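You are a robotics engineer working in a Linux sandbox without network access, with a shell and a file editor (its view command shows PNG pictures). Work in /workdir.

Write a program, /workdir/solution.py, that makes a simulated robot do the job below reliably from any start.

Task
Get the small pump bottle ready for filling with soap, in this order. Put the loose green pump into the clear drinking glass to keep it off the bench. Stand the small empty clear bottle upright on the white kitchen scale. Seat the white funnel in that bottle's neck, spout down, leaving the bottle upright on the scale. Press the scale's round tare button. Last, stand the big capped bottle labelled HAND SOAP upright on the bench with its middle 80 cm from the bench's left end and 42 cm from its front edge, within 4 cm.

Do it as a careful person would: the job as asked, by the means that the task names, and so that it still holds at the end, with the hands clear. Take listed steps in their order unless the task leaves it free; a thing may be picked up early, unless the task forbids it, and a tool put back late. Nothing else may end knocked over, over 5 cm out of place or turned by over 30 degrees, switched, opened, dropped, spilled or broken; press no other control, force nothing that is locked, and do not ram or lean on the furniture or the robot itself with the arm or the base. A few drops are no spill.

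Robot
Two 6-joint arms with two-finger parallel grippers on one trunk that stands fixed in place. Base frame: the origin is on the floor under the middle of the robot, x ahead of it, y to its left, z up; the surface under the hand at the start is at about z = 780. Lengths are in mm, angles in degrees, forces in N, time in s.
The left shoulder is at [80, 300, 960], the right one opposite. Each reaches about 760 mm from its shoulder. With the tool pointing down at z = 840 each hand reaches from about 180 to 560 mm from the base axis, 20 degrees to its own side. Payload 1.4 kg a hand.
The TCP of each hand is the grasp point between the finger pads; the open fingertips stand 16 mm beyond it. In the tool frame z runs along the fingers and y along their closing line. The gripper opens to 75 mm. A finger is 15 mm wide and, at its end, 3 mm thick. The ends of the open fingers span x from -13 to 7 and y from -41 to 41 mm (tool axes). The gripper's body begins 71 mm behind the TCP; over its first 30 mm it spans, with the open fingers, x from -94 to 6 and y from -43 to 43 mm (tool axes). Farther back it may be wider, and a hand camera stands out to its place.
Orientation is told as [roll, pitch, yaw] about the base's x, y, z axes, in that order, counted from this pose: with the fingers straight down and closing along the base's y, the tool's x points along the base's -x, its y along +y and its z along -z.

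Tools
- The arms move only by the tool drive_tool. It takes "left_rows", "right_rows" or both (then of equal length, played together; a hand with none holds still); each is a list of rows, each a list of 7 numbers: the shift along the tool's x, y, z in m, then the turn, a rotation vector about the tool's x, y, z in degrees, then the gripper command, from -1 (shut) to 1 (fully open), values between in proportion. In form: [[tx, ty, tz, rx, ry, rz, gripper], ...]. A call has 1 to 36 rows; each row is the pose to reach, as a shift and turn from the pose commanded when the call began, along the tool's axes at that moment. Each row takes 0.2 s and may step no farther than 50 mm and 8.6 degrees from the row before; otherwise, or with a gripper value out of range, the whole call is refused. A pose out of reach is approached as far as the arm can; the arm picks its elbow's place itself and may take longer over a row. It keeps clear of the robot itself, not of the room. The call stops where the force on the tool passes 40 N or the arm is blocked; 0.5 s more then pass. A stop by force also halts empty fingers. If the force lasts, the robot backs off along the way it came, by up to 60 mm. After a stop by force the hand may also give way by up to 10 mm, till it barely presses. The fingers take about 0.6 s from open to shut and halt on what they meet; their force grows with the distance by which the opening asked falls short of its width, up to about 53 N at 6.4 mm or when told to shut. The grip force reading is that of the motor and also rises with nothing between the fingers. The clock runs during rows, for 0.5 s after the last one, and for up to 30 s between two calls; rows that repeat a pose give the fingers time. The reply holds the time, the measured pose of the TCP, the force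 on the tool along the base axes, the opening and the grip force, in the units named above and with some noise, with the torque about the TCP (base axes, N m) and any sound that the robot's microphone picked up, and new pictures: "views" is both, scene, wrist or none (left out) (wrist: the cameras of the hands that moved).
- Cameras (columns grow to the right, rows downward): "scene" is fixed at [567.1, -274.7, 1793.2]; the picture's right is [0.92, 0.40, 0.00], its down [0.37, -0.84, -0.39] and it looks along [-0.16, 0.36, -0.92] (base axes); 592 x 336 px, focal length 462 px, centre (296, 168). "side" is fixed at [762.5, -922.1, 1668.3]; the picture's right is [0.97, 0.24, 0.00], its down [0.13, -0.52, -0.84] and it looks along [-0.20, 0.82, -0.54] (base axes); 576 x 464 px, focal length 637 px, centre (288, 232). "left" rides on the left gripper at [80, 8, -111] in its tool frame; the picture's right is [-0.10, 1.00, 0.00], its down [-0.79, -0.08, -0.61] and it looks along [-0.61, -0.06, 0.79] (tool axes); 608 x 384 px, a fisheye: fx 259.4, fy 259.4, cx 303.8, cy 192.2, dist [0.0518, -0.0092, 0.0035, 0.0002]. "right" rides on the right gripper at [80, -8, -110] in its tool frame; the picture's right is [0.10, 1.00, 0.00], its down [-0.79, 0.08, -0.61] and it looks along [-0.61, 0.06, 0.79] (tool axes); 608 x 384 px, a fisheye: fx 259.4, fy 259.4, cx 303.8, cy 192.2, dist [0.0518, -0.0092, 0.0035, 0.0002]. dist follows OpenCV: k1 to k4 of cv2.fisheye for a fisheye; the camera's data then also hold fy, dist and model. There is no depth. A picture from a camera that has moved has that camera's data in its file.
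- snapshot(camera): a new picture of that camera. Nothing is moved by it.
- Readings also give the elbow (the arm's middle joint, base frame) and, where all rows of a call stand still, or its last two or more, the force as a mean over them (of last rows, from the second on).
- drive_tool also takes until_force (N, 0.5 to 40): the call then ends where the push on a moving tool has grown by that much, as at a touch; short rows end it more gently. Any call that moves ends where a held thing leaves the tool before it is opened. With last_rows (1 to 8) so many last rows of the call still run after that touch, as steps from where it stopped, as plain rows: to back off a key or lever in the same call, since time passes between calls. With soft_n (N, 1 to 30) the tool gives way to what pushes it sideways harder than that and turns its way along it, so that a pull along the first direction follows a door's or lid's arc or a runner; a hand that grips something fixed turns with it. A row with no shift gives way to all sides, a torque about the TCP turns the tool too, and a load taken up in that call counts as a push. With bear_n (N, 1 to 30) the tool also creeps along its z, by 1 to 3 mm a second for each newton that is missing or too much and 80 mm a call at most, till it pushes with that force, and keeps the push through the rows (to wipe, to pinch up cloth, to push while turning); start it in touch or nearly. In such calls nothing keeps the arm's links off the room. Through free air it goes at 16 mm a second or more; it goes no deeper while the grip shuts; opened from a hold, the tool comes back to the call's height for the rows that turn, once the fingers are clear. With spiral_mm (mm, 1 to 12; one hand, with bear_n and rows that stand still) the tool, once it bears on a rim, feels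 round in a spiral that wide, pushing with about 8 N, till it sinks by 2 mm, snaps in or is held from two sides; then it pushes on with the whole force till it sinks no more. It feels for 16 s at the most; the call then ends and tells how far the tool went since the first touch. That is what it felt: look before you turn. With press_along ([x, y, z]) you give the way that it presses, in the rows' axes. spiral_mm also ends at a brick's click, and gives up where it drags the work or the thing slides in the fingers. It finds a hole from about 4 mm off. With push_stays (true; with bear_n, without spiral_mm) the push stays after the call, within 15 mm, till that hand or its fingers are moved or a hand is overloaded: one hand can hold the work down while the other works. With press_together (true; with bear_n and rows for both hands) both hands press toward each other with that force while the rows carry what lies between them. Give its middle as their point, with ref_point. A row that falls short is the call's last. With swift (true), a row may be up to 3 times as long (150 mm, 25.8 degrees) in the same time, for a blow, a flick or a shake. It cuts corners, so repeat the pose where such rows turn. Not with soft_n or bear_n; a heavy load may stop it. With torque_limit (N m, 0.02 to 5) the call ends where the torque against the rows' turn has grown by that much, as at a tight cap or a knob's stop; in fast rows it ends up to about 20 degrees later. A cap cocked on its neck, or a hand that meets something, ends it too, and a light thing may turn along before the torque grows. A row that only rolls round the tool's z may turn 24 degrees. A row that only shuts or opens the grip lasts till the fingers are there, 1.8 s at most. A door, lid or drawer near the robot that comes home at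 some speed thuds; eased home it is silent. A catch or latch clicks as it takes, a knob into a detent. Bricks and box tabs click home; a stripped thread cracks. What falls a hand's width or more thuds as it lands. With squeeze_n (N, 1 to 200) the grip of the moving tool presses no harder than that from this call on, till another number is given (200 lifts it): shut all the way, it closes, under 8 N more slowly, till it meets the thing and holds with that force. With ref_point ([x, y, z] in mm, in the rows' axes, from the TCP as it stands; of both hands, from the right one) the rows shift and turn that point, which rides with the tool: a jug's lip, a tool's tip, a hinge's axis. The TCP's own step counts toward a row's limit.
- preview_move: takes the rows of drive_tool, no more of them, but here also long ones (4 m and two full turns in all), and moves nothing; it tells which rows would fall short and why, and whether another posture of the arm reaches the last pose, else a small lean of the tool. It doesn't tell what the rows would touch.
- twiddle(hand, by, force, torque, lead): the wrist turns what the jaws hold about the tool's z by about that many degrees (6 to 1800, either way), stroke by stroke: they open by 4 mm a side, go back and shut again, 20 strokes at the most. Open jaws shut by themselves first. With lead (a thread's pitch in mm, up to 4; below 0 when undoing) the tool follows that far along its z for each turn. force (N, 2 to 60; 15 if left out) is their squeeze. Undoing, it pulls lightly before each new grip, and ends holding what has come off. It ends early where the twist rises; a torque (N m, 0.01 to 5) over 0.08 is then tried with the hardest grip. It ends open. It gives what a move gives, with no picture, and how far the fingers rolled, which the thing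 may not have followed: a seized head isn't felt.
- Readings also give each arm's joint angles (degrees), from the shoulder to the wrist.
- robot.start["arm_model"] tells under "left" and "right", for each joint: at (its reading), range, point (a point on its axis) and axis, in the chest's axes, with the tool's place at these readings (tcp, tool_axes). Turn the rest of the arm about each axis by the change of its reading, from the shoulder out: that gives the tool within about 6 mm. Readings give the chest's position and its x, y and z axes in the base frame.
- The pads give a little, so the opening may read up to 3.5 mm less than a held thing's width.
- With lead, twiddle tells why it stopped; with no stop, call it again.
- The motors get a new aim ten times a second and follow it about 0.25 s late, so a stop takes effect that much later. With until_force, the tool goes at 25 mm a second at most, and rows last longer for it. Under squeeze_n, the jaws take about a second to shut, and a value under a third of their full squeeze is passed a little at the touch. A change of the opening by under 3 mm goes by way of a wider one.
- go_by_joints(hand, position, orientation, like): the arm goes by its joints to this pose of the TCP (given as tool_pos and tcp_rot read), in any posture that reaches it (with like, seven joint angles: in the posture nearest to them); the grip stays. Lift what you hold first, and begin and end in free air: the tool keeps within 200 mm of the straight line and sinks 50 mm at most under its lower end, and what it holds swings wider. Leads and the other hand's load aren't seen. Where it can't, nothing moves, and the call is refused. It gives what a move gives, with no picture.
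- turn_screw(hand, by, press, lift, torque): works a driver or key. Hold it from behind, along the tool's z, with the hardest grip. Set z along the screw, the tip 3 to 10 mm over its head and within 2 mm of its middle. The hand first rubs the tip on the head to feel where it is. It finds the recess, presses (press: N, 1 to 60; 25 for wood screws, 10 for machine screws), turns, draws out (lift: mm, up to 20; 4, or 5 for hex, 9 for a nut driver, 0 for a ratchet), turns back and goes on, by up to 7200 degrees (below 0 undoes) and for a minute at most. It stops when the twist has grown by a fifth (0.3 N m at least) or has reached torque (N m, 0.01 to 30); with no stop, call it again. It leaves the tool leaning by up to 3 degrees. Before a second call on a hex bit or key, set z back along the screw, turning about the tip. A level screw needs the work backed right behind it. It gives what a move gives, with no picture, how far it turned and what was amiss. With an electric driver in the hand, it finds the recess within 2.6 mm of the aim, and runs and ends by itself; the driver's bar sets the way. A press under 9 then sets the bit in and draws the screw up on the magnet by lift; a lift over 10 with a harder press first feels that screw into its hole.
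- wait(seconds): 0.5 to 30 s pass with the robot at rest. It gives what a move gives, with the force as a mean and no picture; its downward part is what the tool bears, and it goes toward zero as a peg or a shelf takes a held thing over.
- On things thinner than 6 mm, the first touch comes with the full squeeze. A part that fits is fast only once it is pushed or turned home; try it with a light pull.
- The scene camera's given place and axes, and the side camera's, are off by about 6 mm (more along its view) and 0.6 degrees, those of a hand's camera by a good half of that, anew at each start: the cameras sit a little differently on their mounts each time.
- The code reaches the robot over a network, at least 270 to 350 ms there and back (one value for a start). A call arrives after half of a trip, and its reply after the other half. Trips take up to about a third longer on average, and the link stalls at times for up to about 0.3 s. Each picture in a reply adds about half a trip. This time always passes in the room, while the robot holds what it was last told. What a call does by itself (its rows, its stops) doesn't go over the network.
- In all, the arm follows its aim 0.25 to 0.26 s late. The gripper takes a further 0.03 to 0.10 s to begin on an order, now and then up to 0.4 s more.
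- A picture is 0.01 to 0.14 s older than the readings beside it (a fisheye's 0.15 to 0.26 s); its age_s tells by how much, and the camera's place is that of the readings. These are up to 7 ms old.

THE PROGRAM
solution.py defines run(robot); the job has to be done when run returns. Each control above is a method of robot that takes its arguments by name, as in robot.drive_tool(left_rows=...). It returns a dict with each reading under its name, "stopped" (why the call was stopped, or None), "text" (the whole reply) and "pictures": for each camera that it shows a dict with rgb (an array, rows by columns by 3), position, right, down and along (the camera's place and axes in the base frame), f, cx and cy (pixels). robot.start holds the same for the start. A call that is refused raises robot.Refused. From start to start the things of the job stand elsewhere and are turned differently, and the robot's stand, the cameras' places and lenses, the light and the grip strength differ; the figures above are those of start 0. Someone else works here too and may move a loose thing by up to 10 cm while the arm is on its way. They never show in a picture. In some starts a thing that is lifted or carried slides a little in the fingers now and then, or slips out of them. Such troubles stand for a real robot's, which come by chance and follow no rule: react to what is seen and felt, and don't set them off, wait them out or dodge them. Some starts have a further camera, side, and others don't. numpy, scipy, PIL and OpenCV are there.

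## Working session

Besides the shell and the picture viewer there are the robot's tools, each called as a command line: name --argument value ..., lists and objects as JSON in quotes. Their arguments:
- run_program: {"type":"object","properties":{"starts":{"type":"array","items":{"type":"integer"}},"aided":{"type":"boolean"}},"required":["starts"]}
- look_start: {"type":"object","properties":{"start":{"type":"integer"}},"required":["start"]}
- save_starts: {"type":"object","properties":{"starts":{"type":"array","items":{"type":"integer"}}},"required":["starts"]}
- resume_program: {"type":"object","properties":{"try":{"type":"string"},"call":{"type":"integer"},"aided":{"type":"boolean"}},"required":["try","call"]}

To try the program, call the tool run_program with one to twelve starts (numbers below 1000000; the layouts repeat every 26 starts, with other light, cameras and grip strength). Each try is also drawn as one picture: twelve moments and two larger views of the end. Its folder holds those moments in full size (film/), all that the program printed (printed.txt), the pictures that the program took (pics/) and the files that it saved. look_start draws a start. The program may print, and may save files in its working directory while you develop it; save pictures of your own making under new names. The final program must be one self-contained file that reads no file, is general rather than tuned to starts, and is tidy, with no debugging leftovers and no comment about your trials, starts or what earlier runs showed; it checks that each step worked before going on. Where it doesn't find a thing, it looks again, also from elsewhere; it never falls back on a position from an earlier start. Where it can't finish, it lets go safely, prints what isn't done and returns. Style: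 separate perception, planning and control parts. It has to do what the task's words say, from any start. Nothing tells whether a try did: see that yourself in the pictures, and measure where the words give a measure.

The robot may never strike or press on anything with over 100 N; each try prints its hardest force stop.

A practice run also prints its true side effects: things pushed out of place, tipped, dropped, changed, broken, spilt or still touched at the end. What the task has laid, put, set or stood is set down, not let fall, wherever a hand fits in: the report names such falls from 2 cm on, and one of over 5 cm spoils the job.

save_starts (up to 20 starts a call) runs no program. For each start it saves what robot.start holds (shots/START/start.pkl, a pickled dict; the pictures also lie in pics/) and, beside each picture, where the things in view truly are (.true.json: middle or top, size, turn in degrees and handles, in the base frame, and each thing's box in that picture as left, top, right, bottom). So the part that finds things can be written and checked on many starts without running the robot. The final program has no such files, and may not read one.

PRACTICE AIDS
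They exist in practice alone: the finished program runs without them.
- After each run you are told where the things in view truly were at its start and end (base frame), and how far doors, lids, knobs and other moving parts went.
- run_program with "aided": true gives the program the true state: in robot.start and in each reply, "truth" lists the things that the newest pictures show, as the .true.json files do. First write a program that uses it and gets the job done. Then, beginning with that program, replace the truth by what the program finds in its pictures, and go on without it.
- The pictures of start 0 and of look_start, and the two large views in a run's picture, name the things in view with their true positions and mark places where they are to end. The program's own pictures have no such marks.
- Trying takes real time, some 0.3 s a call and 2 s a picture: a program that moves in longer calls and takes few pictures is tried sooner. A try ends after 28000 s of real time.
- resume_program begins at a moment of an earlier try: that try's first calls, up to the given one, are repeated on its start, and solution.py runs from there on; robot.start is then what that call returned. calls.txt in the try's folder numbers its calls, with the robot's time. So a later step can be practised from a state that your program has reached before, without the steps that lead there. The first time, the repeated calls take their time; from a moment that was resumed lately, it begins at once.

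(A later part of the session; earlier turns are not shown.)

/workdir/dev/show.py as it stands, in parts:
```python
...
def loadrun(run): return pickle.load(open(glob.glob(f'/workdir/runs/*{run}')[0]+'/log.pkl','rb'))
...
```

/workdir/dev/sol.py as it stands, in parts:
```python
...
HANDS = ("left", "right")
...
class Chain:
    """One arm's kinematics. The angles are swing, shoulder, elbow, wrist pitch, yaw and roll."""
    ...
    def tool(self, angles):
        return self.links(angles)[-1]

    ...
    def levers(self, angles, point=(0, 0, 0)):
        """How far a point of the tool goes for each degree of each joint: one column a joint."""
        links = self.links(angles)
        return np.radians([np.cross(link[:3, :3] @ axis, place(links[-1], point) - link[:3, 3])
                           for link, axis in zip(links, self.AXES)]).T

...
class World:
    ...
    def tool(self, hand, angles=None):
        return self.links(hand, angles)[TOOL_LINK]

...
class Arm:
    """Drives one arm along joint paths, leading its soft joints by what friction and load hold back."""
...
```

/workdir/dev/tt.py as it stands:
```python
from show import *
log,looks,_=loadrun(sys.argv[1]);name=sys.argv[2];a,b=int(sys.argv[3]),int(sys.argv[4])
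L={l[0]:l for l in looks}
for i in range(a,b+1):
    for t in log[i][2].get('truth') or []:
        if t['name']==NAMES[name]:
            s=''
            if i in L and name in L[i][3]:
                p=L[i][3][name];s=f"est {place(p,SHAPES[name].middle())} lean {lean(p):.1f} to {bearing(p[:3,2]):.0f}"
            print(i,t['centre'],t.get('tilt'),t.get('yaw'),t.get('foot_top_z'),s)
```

run_program --starts '[1,6,7,8,12,14]' --aided true

```text
start 1: the program ran to its end; ended at 303 s after 129 calls; force stops 0; side effects: none; picture: runs/018_start1/film.png
truly, at the start (base frame, mm): green pump middle [520.0, -185.0, 794.0], turned 0.0 degrees; tumbler middle [398.0, -40.0, 826.0], turned 173.0 degrees; clear bottle middle [659.0, -69.0, 844.0], turned 59.0 degrees; kitchen scale pan top [598.0, 80.0, 798.0], turned -90.0 degrees; small funnel middle [756.0, -225.0, 816.0], turned -72.0 degrees; kitchen scale tare button middle [494.0, 25.0, 799.0], slid to -0.0 (shut 0.0, open 2.0); soap refill bottle middle [791.0, -68.0, 868.0], turned 119.0 degrees; bench top [830.0, -200.0, 780.0], turned -90.0 degrees; green pump head middle [515.0, -270.0, 792.0], slid to -0.0 (shut 0.0, open 11.0); kitchen scale middle [580.0, 80.0, 789.0], turned -90.0 degrees; mug middle [670.0, -540.0, 827.0], turned -115.0 degrees; face cloth middle [751.0, 399.0, 783.0], its own corners [[588.0, 549.0, 783.0], [601.0, 247.0, 783.0], [905.0, 255.0, 783.0], [891.0, 557.0, 783.0]], 100% lying open
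truly, at the end (base frame, mm): green pump middle [406.0, -39.0, 844.0], turned 65.0 degrees; tumbler middle [398.0, -40.0, 826.0], turned 173.0 degrees; clear bottle middle [603.0, 91.0, 862.0], turned 104.0 degrees; kitchen scale pan top [598.0, 80.0, 798.0], turned -90.0 degrees; small funnel middle [603.0, 91.0, 930.0], turned -73.0 degrees; kitchen scale tare button middle [494.0, 25.0, 799.0], slid to -0.0 (shut 0.0, open 2.0); soap refill bottle middle [743.0, -196.0, 868.0], turned 111.0 degrees; bench top [830.0, -200.0, 780.0], turned -90.0 degrees
truly, parts that move: kitchen scale tare button slides from 0 (shut) to 2 (open) mm: -0 at the start, -0 to 2 on the way, -0 at the end; green pump head slides from 0 (shut) to 11 (open) mm: -0 at the start, -0 to -0 on the way, -0 at the end
130 calls; cpu 37; []

start 6: the program ran to its end; ended at 283 s after 126 calls; force stops 0; side effects: none; picture: runs/018_start6/film.png
truly, at the start (base frame, mm): green pump middle [470.0, -185.0, 794.0], turned 0.0 degrees; tumbler middle [374.0, -152.0, 826.0], turned 149.0 degrees; clear bottle middle [592.0, -66.0, 844.0], turned 113.0 degrees; kitchen scale pan top [548.0, 80.0, 798.0], turned -90.0 degrees; small funnel middle [653.0, -219.0, 816.0], turned -130.0 degrees; kitchen scale tare button middle [444.0, 25.0, 799.0], slid to -0.0 (shut 0.0, open 2.0); soap refill bottle middle [733.0, -63.0, 868.0], turned -78.0 degrees; bench top [780.0, -200.0, 780.0], turned -90.0 degrees; green pump head middle [465.0, -270.0, 792.0], slid to -0.0 (shut 0.0, open 11.0); kitchen scale middle [530.0, 80.0, 789.0], turned -90.0 degrees; mug middle [620.0, -540.0, 827.0], turned -115.0 degrees; face cloth middle [701.0, 399.0, 783.0], its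 own corners [[538.0, 549.0, 783.0], [551.0, 247.0, 783.0], [855.0, 255.0, 783.0], [841.0, 557.0, 783.0]], 100% lying open; refill bottle cap middle [733.0, -63.0, 950.0], turned -78.0 degrees; mug middle [600.0, -690.0, 827.0], turned -75.0 degrees
truly, at the end (base frame, mm): green pump middle [382.0, -152.0, 843.0], turned 119.0 degrees; tumbler middle [374.0, -152.0, 826.0], turned 149.0 degrees; clear bottle middle [551.0, 79.0, 862.0], turned 123.0 degrees; kitchen scale pan top [548.0, 80.0, 798.0], turned -90.0 degrees; small funnel middle [551.0, 79.0, 930.0], turned -101.0 degrees; kitchen scale tare button middle [444.0, 25.0, 799.0], slid to -0.0 (shut 0.0, open 2.0); soap refill bottle middle [694.0, -193.0, 868.0], turned -92.0 degrees
truly, parts that move: kitchen scale tare button slides from 0 (shut) to 2 (open) mm: -0 at the start, -0 to 2 on the way, -0 at the end; green pump head slides from 0 (shut) to 11 (open) mm: -0 at the start, -0 to -0 on the way, -0 at the end
127 calls; cpu 31; []

start 7: the program ran to its end; ended at 609 s after 270 calls; force stops 0; side effects: none; picture: runs/018_start7/film.png
truly, at the start (base frame, mm): green pump middle [470.0, -135.0, 794.0], turned 0.0 degrees; tumbler middle [378.0, -98.0, 826.0], turned 38.0 degrees; clear bottle middle [589.0, -25.0, 844.0], turned -169.0 degrees; kitchen scale pan top [548.0, 130.0, 798.0], turned -90.0 degrees; small funnel middle [662.0, -267.0, 816.0], turned 143.0 degrees; kitchen scale tare button middle [444.0, 75.0, 799.0], slid to -0.0 (shut 0.0, open 2.0); soap refill bottle middle [762.0, -11.0, 868.0], turned 110.0 degrees; bench top [780.0, -150.0, 780.0], turned -90.0 degrees; green pump head middle [465.0, -220.0, 792.0], slid to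 -0.0 (shut 0.0, open 11.0); kitchen scale middle [530.0, 130.0, 789.0], turned -90.0 degrees; mug middle [620.0, -490.0, 827.0], turned -115.0 degrees; face cloth middle [701.0, 449.0, 783.0], its own corners [[538.0, 599.0, 783.0], [551.0, 297.0, 783.0], [855.0, 305.0, 783.0], [841.0, 607.0, 783.0]], 100% lying open; mug middle [600.0, -640.0, 827.0], turned -75.0 degrees
truly, at the end (base frame, mm): green pump middle [383.0, -94.0, 844.0], turned 38.0 degrees; tumbler middle [378.0, -98.0, 826.0], turned 38.0 degrees; clear bottle middle [548.0, 130.0, 862.0], turned -159.0 degrees; kitchen scale pan top [548.0, 130.0, 798.0], turned -90.0 degrees; small funnel middle [548.0, 130.0, 930.0], turned 179.0 degrees; kitchen scale tare button middle [444.0, 75.0, 799.0], slid to -0.0 (shut 0.0, open 2.0); soap refill bottle middle [497.0, -231.0, 868.0], turned 64.0 degrees; bench top [780.0, -150.0, 780.0], turned -90.0 degrees
truly, parts that move: kitchen scale tare button slides from 0 (shut) to 2 (open) mm: -0 at the start, -0 to 2 on the way, -0 at the end; green pump head slides from 0 (shut) to 11 (open) mm: -0 at the start, -0 to -0 on the way, -0 at the end
Trouble: stopped in row 8 (right hand): the held thing left the tool; the commanded pose is now the measured one
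Trouble: stopped in row 14 (right hand): the arm was blocked; the commanded pose is now the measured one
Trouble: the fingers did not close well on the soap
Trouble: the fingers did not close well on the soap
Trouble: the fingers did not close well on the soap
Trouble: the fingers did not close well on the soap
Trouble: the fingers did not close well on the soap
Trouble: the fingers did not close well on the soap
Trouble: the fingers did not close well on the soap
Not done: stand the soap bottle at its place
271 calls; cpu 61; ['123', '141', '149', '169', '185', '201', '217', '233', '249']

start 8: the program ran to its end; ended at 291 s after 129 calls; force stops 0; side effects: none; picture: runs/018_start8/film.png
truly, at the start (base frame, mm): green pump middle [520.0, -135.0, 794.0], turned 0.0 degrees; tumbler middle [400.0, -87.0, 826.0], turned 53.0 degrees; clear bottle middle [659.0, -27.0, 844.0], turned 68.0 degrees; kitchen scale pan top [598.0, 130.0, 798.0], turned -90.0 degrees; small funnel middle [717.0, -238.0, 816.0], turned 54.0 degrees; kitchen scale tare button middle [494.0, 75.0, 799.0], slid to -0.0 (shut 0.0, open 2.0); soap refill bottle middle [788.0, -32.0, 868.0], turned 6.0 degrees; bench top [830.0, -150.0, 780.0], turned -90.0 degrees; green pump head middle [515.0, -220.0, 792.0], slid to -0.0 (shut 0.0, open 11.0); kitchen scale middle [580.0, 130.0, 789.0], turned -90.0 degrees; mug middle [670.0, -490.0, 827.0], turned -115.0 degrees; face cloth middle [751.0, 449.0, 783.0], its own corners [[588.0, 599.0, 783.0], [601.0, 297.0, 783.0], [905.0, 305.0, 783.0], [891.0, 607.0, 783.0]], 100% lying open; mug middle [650.0, -640.0, 827.0], turned -75.0 degrees
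truly, at the end (base frame, mm): green pump middle [410.0, -89.0, 845.0], turned 77.0 degrees; tumbler middle [400.0, -87.0, 826.0], turned 53.0 degrees; clear bottle middle [595.0, 130.0, 862.0], turned 47.0 degrees; kitchen scale pan top [598.0, 130.0, 798.0], turned -90.0 degrees; small funnel middle [595.0, 130.0, 930.0], turned 89.0 degrees; kitchen scale tare button middle [494.0, 75.0, 799.0], slid to -0.0 (shut 0.0, open 2.0); soap refill bottle middle [739.0, -145.0, 868.0], turned 28.0 degrees; bench top [830.0, -150.0, 780.0], turned -90.0 degrees
truly, parts that move: kitchen scale tare button slides from 0 (shut) to 2 (open) mm: -0 at the start, -0 to 1.9 on the way, -0 at the end; green pump head slides from 0 (shut) to 11 (open) mm: -0 at the start, -0 to -0 on the way, -0 at the end
130 calls; cpu 32; []

start 12: the program ran to its end; ended at 291 s after 128 calls; force stops 0; side effects: none; picture: runs/018_start12/film.png
truly, at the start (base frame, mm): green pump middle [520.0, -185.0, 794.0], turned 0.0 degrees; tumbler middle [436.0, -201.0, 826.0], turned 59.0 degrees; clear bottle middle [648.0, -61.0, 844.0], turned -22.0 degrees; kitchen scale pan top [598.0, 80.0, 798.0], turned -90.0 degrees; small funnel middle [654.0, -290.0, 816.0], turned -8.0 degrees; kitchen scale tare button middle [494.0, 25.0, 799.0], slid to -0.0 (shut 0.0, open 2.0); soap refill bottle middle [781.0, -73.0, 868.0], turned -51.0 degrees; bench top [830.0, -200.0, 780.0], turned -90.0 degrees; green pump head middle [515.0, -270.0, 792.0], slid to -0.0 (shut 0.0, open 11.0); kitchen scale middle [580.0, 80.0, 789.0], turned -90.0 degrees; mug middle [670.0, -540.0, 827.0], turned -115.0 degrees; face cloth middle [751.0, 399.0, 783.0], its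 own corners [[588.0, 549.0, 783.0], [601.0, 247.0, 783.0], [905.0, 255.0, 783.0], [891.0, 557.0, 783.0]], 100% lying open
truly, at the end (base frame, mm): green pump middle [445.0, -205.0, 844.0], turned 86.0 degrees; tumbler middle [436.0, -201.0, 826.0], turned 59.0 degrees; clear bottle middle [599.0, 79.0, 862.0], turned 6.0 degrees; kitchen scale pan top [598.0, 80.0, 798.0], turned -90.0 degrees; small funnel middle [599.0, 79.0, 930.0], turned 11.0 degrees; kitchen scale tare button middle [494.0, 25.0, 799.0], slid to -0.0 (shut 0.0, open 2.0); soap refill bottle middle [741.0, -182.0, 868.0], turned -43.0 degrees; bench top [830.0, -200.0, 780.0], turned -90.0 degrees
truly, parts that move: kitchen scale tare button slides from 0 (shut) to 2 (open) mm: -0 at the start, -0 to 2 on the way, -0 at the end; green pump head slides from 0 (shut) to 11 (open) mm: -0 at the start, -0 to -0 on the way, -0 at the end
129 calls; cpu 32; []

start 14: the program ran to its end; ended at 68 s after 16 calls; force stops 0; side effects: none; picture: runs/018_start14/film.png
truly, at the start (base frame, mm): green pump middle [420.0, 15.0, 794.0], turned 0.0 degrees; tumbler middle [317.0, 140.0, 826.0], turned 3.0 degrees; clear bottle middle [550.0, 139.0, 844.0], turned -157.0 degrees; kitchen scale pan top [498.0, 280.0, 798.0], turned -90.0 degrees; small funnel middle [629.0, -119.0, 816.0], turned -54.0 degrees; kitchen scale tare button middle [394.0, 225.0, 799.0], slid to -0.0 (shut 0.0, open 2.0); soap refill bottle middle [714.0, 131.0, 868.0], turned 170.0 degrees; bench top [730.0, 0.0, 780.0], turned -90.0 degrees; kitchen scale middle [480.0, 280.0, 789.0], turned -90.0 degrees; mug middle [570.0, -340.0, 827.0], turned -115.0 degrees; mug middle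 [550.0, -490.0, 827.0], turned -75.0 degrees; green pump head middle [415.0, -70.0, 792.0], slid to -0.0 (shut 0.0, open 11.0); refill bottle cap middle [714.0, 131.0, 950.0], turned 170.0 degrees; teaspoon middle [760.0, -330.0, 787.0], turned -6.0 degrees; face cloth middle [651.0, 599.0, 783.0], its own corners [[488.0, 749.0, 783.0], [501.0, 447.0, 783.0], [805.0, 455.0, 783.0], [791.0, 757.0, 783.0]], 100% lying open; night light middle [562.0, -666.0, 800.0], turned 110.0 degrees
truly, at the end (base frame, mm): green pump middle [420.0, 15.0, 794.0], turned 0.0 degrees; tumbler middle [317.0, 140.0, 826.0], turned 3.0 degrees; clear bottle middle [550.0, 139.0, 844.0], turned -157.0 degrees; kitchen scale pan top [498.0, 280.0, 798.0], turned -90.0 degrees; small funnel middle [629.0, -119.0, 816.0], turned -54.0 degrees; kitchen scale tare button middle [394.0, 225.0, 799.0], slid to -0.0 (shut 0.0, open 2.0); soap refill bottle middle [714.0, 131.0, 868.0], turned 170.0 degrees; bench top [730.0, 0.0, 780.0], turned -90.0 degrees
truly, parts that move: kitchen scale tare button slides from 0 (shut) to 2 (open) mm: -0 at the start, -0 to -0 on the way, -0 at the end; green pump head slides from 0 (shut) to 11 (open) mm: -0 at the start, -0 to -0 on the way, -0 at the end; kettle switch turns from 0 (shut) to 14 (open) degrees: 0 at the start, 0 to 0 on the way, 0 at the end
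Trouble: a pose was out of reach
Trouble: a pose was out of reach
Not done: put the pump into the glass
Not done: stand the clear bottle on the scale
Not done: seat the funnel in the bottle
Not done: press the tare button
Not done: stand the soap bottle at its place
17 calls; cpu 12; ['7', '14']
```

```bash
cd /workdir/dev; ./tr 018_start14 3 8 330 | grep -v find; ./tr 018_start7 112 150 150 | grep -v "RECOVER\|VIEW$" | cut -c1-150
```

```text
 3 FIND_FRONT
 3 look scene 0 fro0.95
 3 look scene 0 fro0.95 sca0.80 soa0.62 pum0.84 fun0.91 gla0.95 bot0.50
 3 ALIGN right
 3 VIEW
 4 move right t 21.4 [ 303.2 7.1 1009.7] err [ 0.1 1.9 -0. ] F [-1.8 -3.2 -2.5] w 75.0
 5 look right [ 0.9 -9.5 -4.2] fro0.85 sca0.75 soa0.70 pum0.77 fun0.84 gla0.83 bot0.54
 5 ALIGN left
 5 VIEW
 6 move right t 28.2 [ 73.9 -521.6 1045.8] err [-0.9 1.8 0.9] F [ 0.9 -1.4 1.7] w 75.0
 7 TEXT None ["left hand out of reach, approached as far as the arm can: row 17 (row 17: the arm would meet the robot's body; short by 15.0 mm and 5.0 degrees)"]
 7 TROUBLE a pose was out of reach
 7 RECOVER left
 8 move left t 34.2 [237.4 234.3 998.6] err [ 1.5 0. -0.1] F [-1. -0.9 -2.1] w 75.0
 8 RECOVER right
 8 SURVEY
112 look right [ 0.4 -1.8 0.4] soa0.64 fun0.87 bot0.63
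113 move right t 260.1 [687.8 -45. 947.5] err [-0.3 -0.2 1.2] F [-6.2 -3.3 1.7] w 75.0
114 look right [ 0.3 -0.6 0.3] soa0.61 fun0.94
115 move right t 262.9 [723.6 -30.1 947.4] err [-1. 0.3 1.1] F [-6.2 -2.8 0.7] w 75.0
116 look right [-0. -0.1 -0.6] soa0.69
117 move right t 266.0 [756.8 -18.3 946.5] err [-0.2 -1. 0. ] F [-12.9 -4.2 1.6] w 75.0
118 look right [-0.2 0.3 -0.1] soa0.70
119 grip (0, 200) w 31.8 54.4
120 look right [ 0. -0. -0.] soa0.80 grip [167.1 0.7 1.6 17.8 -87.5 -17.7]
120 SEEK_IN_HAND soap
120 look right [ 0. -0. 0.] soa0.80 grip [167. 0.7 1. 17.9 -87.2 -17.8]
120 look right [ 0. -0. 0.] soa0.80 grip [166.9 0.8 1.1 17.9 -87.2 -17.7]
121 true soap refill bottle [762, -11, 868] -> [762, -10, 891]
121 move right t 273.2 [757.2 -17.7 975.2] err [ 0.4 -0.4 5.6] F [ 8.4 3.2 -7.9] w 31.8
122 look right [0. 0. 0.] soa0.78 grip [166.3 1.4 1.7 17.6 -87.4 -17.3]
122 SEEK_IN_HAND soap
122 look right [-0. 0. 0.] soa0.79 grip [166. 1.1 1.9 17.1 -87.5 -17.2]
122 look right [-0. 0. 0.] soa0.80 grip [165.7 1. 1.4 16.1 -87.3 -16.3]
122 PUT_DOWN soap right
122 LOWER soap right
123 true soap refill bottle [762, -10, 891] -> [757, -17, 868]
123 TEXT stopped in row 8 (right hand): the held thing left the tool; the commanded pose is now the measured one []
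123 TROUBLE stopped in row 8 (right hand): the held thing left the tool; the commanded pose is now the measured one
123 LOSE soap
124 grip (0,) w 0.0 42.0
125 move right t 280.3 [ 719.8 -92.5 1106.6] err [ 1.7 0.6 -5.1] F [ 0.8 -0.4 -3. ] w 0.0
126 move right t 287.1 [ 81.1 -520.7 1045.5] err [ 2. -0.9 0.6] F [ 1.5 -2. 1.9] w 0.0
127 look scene 0 fro0.88 sca0.94 pum0.76 fun0.75 gla0.98 bot0.47
127 look scene 0 fro0.88 sca0.94 pum0.76 fun0.75 gla0.98 bot0.50
127 LOCATE soap
127 find soap scene 0.61[756. -21.]
127 find soap scene 0.21[752. -53.] 0.19[734. -35.] 0.16[647. -88.] 0.15[ 777. -154.]
128 move right t 294.7 [646.3 -61.6 972.6] err [-0.3 2.9 -3.7] F [-7.5 -3.1 -2.8] w 0.0
129 CHOOSE soap
129 look right [ 0.3 -0.8 0.5] sca0.96 fun0.81 bot0.67
129 try soap 0.63 [755. -22. 869.] 0 93
129 try soap 0.48 [811. 1. 800.] 97 23
129 try soap 0.37 [717. -44. 799.] 98 30
129 try soap 0.29 [816. -1. 813.] 90 -158
129 look right [ 0.1 -0.1 -0.3] soa0.61
129 look scene 0 fro0.88 sca0.94 pum0.76 fun0.76 gla0.98 bot0.50 soa0.68
129 BRING soap
129 plan grasp soap ('right', 2.5, 'tilt', 85)
129 PICK soap
130 move right t 299.0 [640.2 -66.7 951.9] err [-0.2 0.7 -4.7] F [ 4.5 1.3 -2.1] w 75.0
131 look right [-0.3 -0.3 -1.2] fun0.80 bot0.68 soa0.62
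132 move right t 302.2 [683. -50.7 948.5] err [ 0.2 0.7 -5.1] F [-6.1 -2.4 0.4] w 75.0
133 look right [-0.4 0.8 0.6] fun0.96 soa0.63
134 move right t 305.1 [719.7 -36.6 946.2] err [-0.2 0.9 -3.5] F [-7.1 -2.8 0.5] w 75.0
135 look right [-0.3 0.5 -0.3] soa0.71
136 move right t 308.1 [752.2 -24.4 942.7] err [-0.4 0.7 -4.1] F [-8.8 -4.1 1.6] w 75.0
137 move right t 309.8 [753.2 -24. 948. ] err [0.8 0.9 1.3] F [-3.2 -0.2 -0.9] w 75.0
138 look right [-0. -0.1 -1.2] soa0.73
139 grip (0, 200) w 31.5 55.6
140 look right [ 0. -0. 0.] soa0.80 grip [165.2 0.3 16.8 18.5 -93. -16.8]
140 SEEK_IN_HAND soap
140 look right [ 0. -0. 0.] soa0.80 grip [165. 0.4 16.1 18.4 -92.6 -16.8]
140 look right [ 0. -0. 0.] soa0.80 grip [164.9 0.4 16.1 18.5 -92.6 -16.9]
141 true soap refill bottle [757, -17, 868] -> [750, -20, 870]
141 TEXT stopped in row 14 (right hand): the arm was blocked; the commanded pose is now the measured one []
141 TROUBLE stopped in row 14 (right hand): the arm was blocked; the commanded pose is now the measured one
141 PUT_DOWN soap right
141 LOWER soap right
142 true soap refill bottle [750, -20, 870] -> [452, -249, 869]
142 move right t 325.1 [ 446. -248.6 948.2] err [ -0.3 -0.2 -18.2] F [-0.2 -0.2 0.8] w 31.5
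143 look right [-0. 0. -0.] soa0.75 grip [165.9 -1.6 15.2 17.6 -92.7 -17.2]
143 SEEK_IN_HAND soap
143 look right [ 0. 0. -0.] soa0.76 grip [166.2 -2. 14.7 17.3 -92.7 -17.2]
143 look right [ 0. 0. -0.] soa0.76 grip [166.2 -2.1 14.8 16.7 -92.8 -16.7]
144 true soap refill bottle [452, -249, 869] -> [466, -246, 871]
144 move right t 327.9 [ 453.1 -247.6 948.2] err [6.7 0.8 4.7] F [-0.7 0. 6.5] w 31.5
145 look right [ 0. 0. -0.] soa0.77 grip [166.2 -0.8 14.1 17.4 -92.4 -16.8]
145 SEEK_IN_HAND soap
145 look right [0. 0. 0.] soa0.77 grip [166.2 -1. 14.1 17. -92.5 -16.6]
145 look right [0. 0. 0.] soa0.77 grip [166.2 -1.1 14.1 16.5 -92.6 -16.2]
146 true soap refill bottle [466, -246, 871] -> [470, -242, 871]
146 move right t 331.7 [ 455.1 -244.2 948.9] err [8.6 4.5 8.1] F [ 2.2 0.1 -0.7] w 31.5
147 look right [-0. -0. -0.] soa0.77 grip [166. -3.2 14.8 17. -92.7 -17.5]
147 SEEK_IN_HAND soap
147 look right [-0. -0. -0.] soa0.77 grip [166. -3.1 14.8 17. -92.7 -17.6]
147 look right [-0. -0. -0.] soa0.77 grip [166. -3.1 14.7 17.2 -92.6 -17.7]
148 true soap refill bottle [470, -242, 871] -> [478, -237, 886]
148 move right t 336.3 [ 459.3 -242.5 964.9] err [ 4.2 1.7 -0.5] F [-0.7 0.3 -5.7] w 31.5
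148 LOWER soap right
149 TEXT None ['right hand out of reach, approached as far as the arm can: row 1 (row 1: joint 4 at its end (1 is at the shoulder); short by 2.0 mm an
149 TROUBLE a pose was out of reach
149 LOSE soap
150 true soap refill bottle [479, -237, 887] -> [479, -236, 877]
150 move right t 339.6 [ 461.3 -241.3 955.5] err [2.3 1.3 7.5] F [-1. -0.9 -2.1] w 31.5
```

```bash
cd /workdir/dev; ./tr 018_start7 151 169 150 | grep -v "RECOVER\|VIEW$\|find" | cut -c1-150; python tt.py 018_start7 soap 139 152; for s in 1 8 12; do grep -A400 "PICK soap" ../runs/018_start$s/trace.txt | grep -A40 "grip (0" | grep "move\|true\|grip (" | sed 's/  */ /g' | head -9; done; python show.py 018_start7 122 147 167
```

```text
151 true soap refill bottle [479, -236, 877] -> [497, -231, 868]
151 grip (75,) w 75.0 0.1
152 grip (75,) w 75.0 0.1
153 move right t 345.5 [ 453.8 -245.3 1140.3] err [-12.7 -7.1 33.5] F [ 0.2 0.3 -1.9] w 75.0
154 move right t 350.2 [ 81.3 -521.3 1012.5] err [ 2.5 -1.4 -32.3] F [ 1. -1.4 -1.5] w 75.0
155 look scene 0 fro0.87 sca0.94 pum0.76 fun0.76 gla0.98 bot0.45
155 look scene 0 fro0.87 sca0.94 pum0.76 fun0.76 gla0.98 bot0.46
155 LOCATE soap
156 move right t 355.9 [ 447.1 -242.1 1052.5] err [-1.6 0.6 31.9] F [-3.6 -1.8 -2.2] w 75.0
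157 CHOOSE soap
157 look right [0.7 0.1 0.7] sca0.82 pum0.51 fun0.83 gla0.87 bot0.59 end0.93
157 try soap 0.60 [ 498. -234. 868.] 0 110
157 try soap 0.25 [ 490. -233. 891.] 0 0
157 look right [-0. -0. -0.] soa0.60
157 look scene 0 fro0.87 sca0.94 pum0.76 fun0.77 gla0.98 bot0.51 soa0.66
157 BRING soap
157 plan grasp soap ('right', 1, 'tilt', 55)
157 PICK soap
158 move right t 360.6 [ 393.4 -249.6 1043.6] err [-0.5 0.2 25.7] F [ 2.8 -0.9 2.9] w 75.0
159 look right [ 0.3 -0.1 0.7] sca0.88 pum0.54 fun0.71 bot0.74 soa0.68
160 move right t 364.3 [ 434.1 -241.7 1022.6] err [ 3.2 2.6 30. ] F [-3.8 -1. -2.5] w 75.0
161 look right [ 0.4 -0.1 0.2] sca0.90 pum0.58 fun0.73 bot0.50 soa0.62
162 move right t 367.8 [ 468.6 -235.2 1005.9] err [ 5.7 4.1 36.2] F [-2.9 -1.3 -1.4] w 75.0
163 look right [ 0. -0.2 -0.3] sca0.87 pum0.48 fun0.66 bot0.65 soa0.63
164 move right t 371.5 [ 493.3 -230.6 982.8] err [ 2.9 4.7 32.9] F [-3. -0.7 -0.2] w 75.0
165 look right [ 0. -0.4 0.6] sca0.92 pum0.51 fun0.75 bot0.66 soa0.64
166 move right t 374.5 [ 498.1 -229.3 991.3] err [ 8.4 6.7 41.4] F [-2.7 -1.8 0.2] w 75.0
167 grip (0, 200) w 0.0 37.7
168 grip (75,) w 75.0 0.0
169 move right t 381.0 [ 431.8 -242.8 1054.6] err [-1.1 -1.2 30.1] F [4.7 2. 2.2] w 75.0
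169 LOSE soap
169 TROUBLE the fingers did not close well on the soap
139 [757.0, -17.0, 868.0] 0 105.0 [780.0, 956.0] 
140 [757.0, -17.0, 868.0] 0 105.0 [780.0, 956.0] est [755.6 -23.2 869. ] lean 1.5 to 13
141 [750.0, -20.0, 870.0] 3 104.0 [779.0, 960.0] 
142 [452.0, -249.0, 869.0] 2 57.0 [779.0, 958.0] 
143 [452.0, -249.0, 869.0] 2 57.0 [779.0, 958.0] est [ 448.4 -250.8  869.9] lean 1.0 to 42
144 [466.0, -246.0, 871.0] 6 57.0 [778.0, 963.0] 
145 [466.0, -246.0, 871.0] 6 57.0 [778.0, 963.0] est [ 463.  -246.7  870.5] lean 4.9 to -162
146 [470.0, -242.0, 871.0] 8 58.0 [778.0, 965.0] 
147 [470.0, -242.0, 871.0] 8 57.0 [778.0, 965.0] est [ 466.7 -243.2  871.5] lean 6.1 to -162
148 [478.0, -237.0, 886.0] 11 57.0 [790.0, 982.0] 
149 [479.0, -237.0, 887.0] 11 57.0 [792.0, 983.0] 
150 [479.0, -236.0, 877.0] 10 57.0 [782.0, 972.0] 
151 [497.0, -231.0, 868.0] 0 64.0 [780.0, 956.0] 
152 [497.0, -231.0, 868.0] 0 64.0 [780.0, 956.0] 
116 grip (0, 200) w 31.5 54.2
118 true soap refill bottle [791.0, -68.0, 868.0] -> [793.0, -69.0, 891.0]
118 move right t 279.6 [782.6 -74.3 970.2] err [ 1. -0.7 4.8] F [ 2.5 0.4 -6.2] w 31.5
120 true soap refill bottle [793.0, -69.0, 891.0] -> [743.0, -196.0, 892.0]
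120 move right t 283.4 [ 729.2 -201.1 970.4] err [ 0.9 -1.4 3.4] F [ 8.4 1.6 -5.8] w 31.5
122 true soap refill bottle [743.0, -196.0, 892.0] -> [741.0, -196.0, 868.0]
122 move right t 289.0 [ 727.7 -198.8 943.6] err [0.3 0.3 6.1] F [-0.1 -0.8 3.5] w 31.5
124 grip (75.0,) w 75.0 0.1
126 move right t 295.1 [ 654.9 -209.9 930.9] err [ 1.2 -0.5 -0.3] F [ 4.1 1.1 -3. ] w 75.0
116 grip (0, 200) w 31.9 53.0
118 true soap refill bottle [788.0, -32.0, 868.0] -> [788.0, -32.0, 890.0]
118 move right t 268.3 [788.2 -35.2 973.9] err [-0.5 0.3 5.2] F [17. 5.9 -7.6] w 31.9
120 true soap refill bottle [788.0, -32.0, 890.0] -> [742.0, -147.0, 890.0]
120 move right t 271.8 [ 741.5 -155.2 971. ] err [ 1.2 -1.4 0.4] F [-2.5 0.4 -3.6] w 31.9
122 true soap refill bottle [742.0, -147.0, 890.0] -> [738.0, -146.0, 868.0]
122 move right t 277.3 [ 737.8 -152.2 944.5] err [-2.7 1.4 3.2] F [-7.5 0. 3.6] w 31.9
124 grip (75.0,) w 74.9 0.0
126 move right t 283.6 [ 684.6 -203.5 933.3] err [ 0.4 -0.1 -0.4] F [ 5.7 0.5 -3.2] w 74.9
115 grip (0, 200) w 31.9 50.7
117 true soap refill bottle [781.0, -72.0, 868.0] -> [780.0, -73.0, 892.0]
117 move right t 268.5 [777.9 -70.2 974. ] err [-0.1 0.3 5.6] F [ 2.4 0.6 -5.9] w 31.9
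119 true soap refill bottle [780.0, -73.0, 892.0] -> [740.0, -184.0, 889.0]
119 move right t 272.2 [ 735.7 -189.1 969.9] err [-0.5 0.4 1.8] F [ 7. 0.8 -6.1] w 31.9
121 true soap refill bottle [740.0, -184.0, 889.0] -> [739.0, -185.0, 869.0]
121 move right t 277.7 [ 734.8 -188.6 946.2] err [-0.9 1.5 6.9] F [-3.2 0.2 2.7] w 31.9
123 true soap refill bottle [739.0, -185.0, 869.0] -> [741.0, -182.0, 868.0]
123 grip (75.0,) w 75.0 0.0
```

View /workdir/view/a.png

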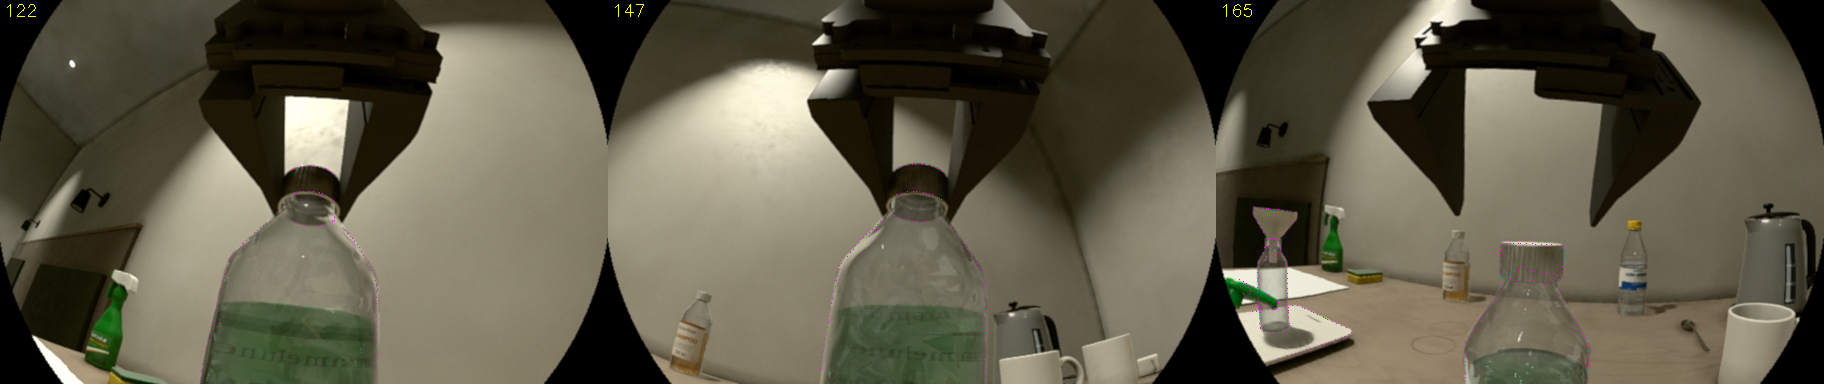

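```bash
cd /workdir/dev; cat > t37.py <<'E'
from show import *
log,looks,moves=loadrun('018_start14');print(len(log[7][1]['left_rows']),log[7][2]['text'][:900])
log,looks,moves=loadrun('018_start7');print(len(log[149][1]['right_rows']),[l for l in log[149][2]['text'].split('\n') if 'reach' in l])
for i in (119,121,139,141): print(i,log[i][2]['right_tool_pos'],log[i][2]['right_wrist_force'],log[i][2]['right_joint angles'],np.array(log[i][1]['right_rows'][-1])*[1e3,1e3,1e3,1,1,1,1],len(log[i][1]['right_rows']))
for d in sorted(sum((glob.glob('/workdir/runs/'+a+'*') for a in ('017','018')),[])):
    if not os.path.exists(d+'/log.pkl'): continue
    log,looks,moves=loadrun(d.split('/')[-1]);ch={h:Chain(log[0][2],h) for h in HANDS};s=''
    for h,a0,want,cmd,got,load,held in moves:
        c=ch[h];L=c.levers(got)[2];gain=L@(Arm.GIVE_PER_NM*np.degrees(L)/1000)
        if held=='soap': s+=' | L%.1f g%.0f lead %.0f err %.0f'%(load,gain,(c.tool(cmd)-c.tool(got))[2,3],(c.tool(got)-c.tool(want))[2,3])+str((cmd-got)[1:4])
    print(d[-10:],s[:330])
E
python t37.py; grep -h "out of reach" ../runs/*/trace.txt | cut -c1-250 | head
```

```text
19 time_s: 32.5
left_tool_pos: [235.9, 234.3, 985.1]
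left_tcp_rot: [-0.2, -40.3, -19.8]
left_wrist_force: [1.0, 1.6, 0.5]
left_moment: [0.01, 0.09, 0.04]
left_width: 75.0
left_grasp_force: 0.1
left_joint angles: [20.6, -48.7, 0.0, 138.1, 50.3, 90.3, 0.6]
left_elbow: [-107.0, 363.0, 1134.2]
left hand out of reach, approached as far as the arm can: row 17 (row 17: the arm would meet the robot's body; short by 15.0 mm and 5.0 degrees)
right_tool_pos: [78.7, -523.7, 1050.7]
right_tcp_rot: [-0.5, -40.0, -84.7]
right_wrist_force: [1.4, -2.0, 2.1]
right_moment: [-0.02, 0.0, -0.05]
right_width: 75.0
right_grasp_force: 0.1
right_joint angles: [-84.9, -35.3, 0.0, 118.8, 56.6, 90.3, -0.2]
right_elbow: [48.0, -167.8, 1175.1]
left joints allow a turn about the tool's z of: [120.0, -130.0]
chest position: [0.0, 0.0, 960.0]
chest axes: [[1.0, 0.0, 0.0], [0.0, 1.0, 0.0], [0.0, 0.0, 1.0]]
6 ['right hand out of reach, approached as far as the arm can: row 1 (row 1: joint 4 at its end (1 is at the shoulder); short by 2.0 mm and 3.0 degrees)']
119 [753.7, -9.5, 959.3] [-5.5, -2.7, 0.5] [22.6, 68.6, 0.0, 49.2, -29.9, 90.5, 4.0] [ 0.  0.  0.  0.  0.  0. -1.] 2
121 [754.0, -10.1, 987.0] [8.4, 3.2, -7.9] [22.5, 66.4, 0.0, 47.8, -26.9, 90.3, 4.0] [-118.     7.8    0.8   -0.8  -12.1    0.2   -1. ] 14
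139 [751.5, -17.4, 958.8] [0.3, 0.4, 0.4] [22.1, 66.5, 0.0, 48.4, -21.7, 90.4, 4.0] [ 0.  0.  0.  0.  0.  0. -1.] 2
141 [749.4, -17.9, 961.1] [-1.2, -0.5, -1.0] [22.1, 66.0, 0.0, 45.6, -15.0, 90.4, 4.0] [-99.2   7.2  -2.7  -0.8 -10.5   0.1  -1. ] 14
017_start1 
17_start10  | L4.5 g6 lead 24 err 0[-1.6 -0.8 -2.5] | L4.5 g5 lead 23 err 1[-2.  -0.6 -2.7] | L0.0 g5 lead -9 err 6[ 0.9  0.8 -1.1]
017_start2  | L4.5 g10 lead 39 err 6[-2.1  0.1 -5.2] | L3.9 g10 lead 39 err 3[-1.3 -1.3 -4.4] | L0.0 g10 lead -11 err 4[ 1.1  0.3 -0.8]
017_start6  | L4.5 g13 lead 70 err 0[-3.1 -1.7 -5. ] | L4.5 g12 lead 58 err 2[-2.7 -1.1 -5.2] | L0.0 g12 lead -10 err 4[ 1.1  0.2 -0.8]
018_start1  | L4.5 g16 lead 84 err 5[-3.6 -1.4 -5.8] | L4.2 g14 lead 67 err 3[-2.9 -0.7 -6.4] | L0.0 g14 lead -17 err 6[ 1.3  0.4 -0.4]
18_start12  | L4.5 g16 lead 82 err 6[-3.  -2.4 -5.1] | L4.1 g14 lead 65 err 2[-2.8 -1.4 -5. ] | L0.0 g13 lead -18 err 7[ 1.4  0.3 -0.4]
18_start14 
018_start6  | L4.5 g13 lead 66 err 6[-3.1 -1.1 -5. ] | L4.0 g12 lead 57 err 1[-2.7 -0.9 -5.1] | L0.0 g12 lead -14 err 4[ 1.2  0.4 -0.7]
018_start7  | L4.5 g16 lead 81 err 6[-3.1 -2.2 -5.4] | L0.0 g6 lead 15 err -18[-4.3 -1.4  6.2] | L0.0 g6 lead -6 err 5[-4.5 -0.  10.5] | L0.0 g6 lead -7 err 9[-5.4  0.3 12. ] | L4.5 g7 lead 36 err -0[-6.1 -1.8  4.1]
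018_start8  | L4.5 g16 lead 81 err 5[-2.9 -2.2 -5.5] | L4.2 g12 lead 62 err 0[-3.2 -0.7 -5.4] | L0.0 g12 lead -12 err 3[ 1.4 -0.4 -0.1]
  7 TEXT None ["left hand out of reach, approached as far as the arm can: row 17 (row 17: the arm would meet the robot's body; short by 15.0 mm and 5.0 degrees)"]
  7 TROUBLE a pose was out of reach
 14 TEXT None ["left hand out of reach, approached as far as the arm can: row 17 (row 17: the arm would meet the robot's body; short by 13.0 mm and 4.0 degrees)"]
 14 TROUBLE a pose was out of reach
149 TEXT None ['right hand out of reach, approached as far as the arm can: row 1 (row 1: joint 4 at its end (1 is at the shoulder); short by 2.0 mm and 3.0 degrees)']
149 TROUBLE a pose was out of reach
```

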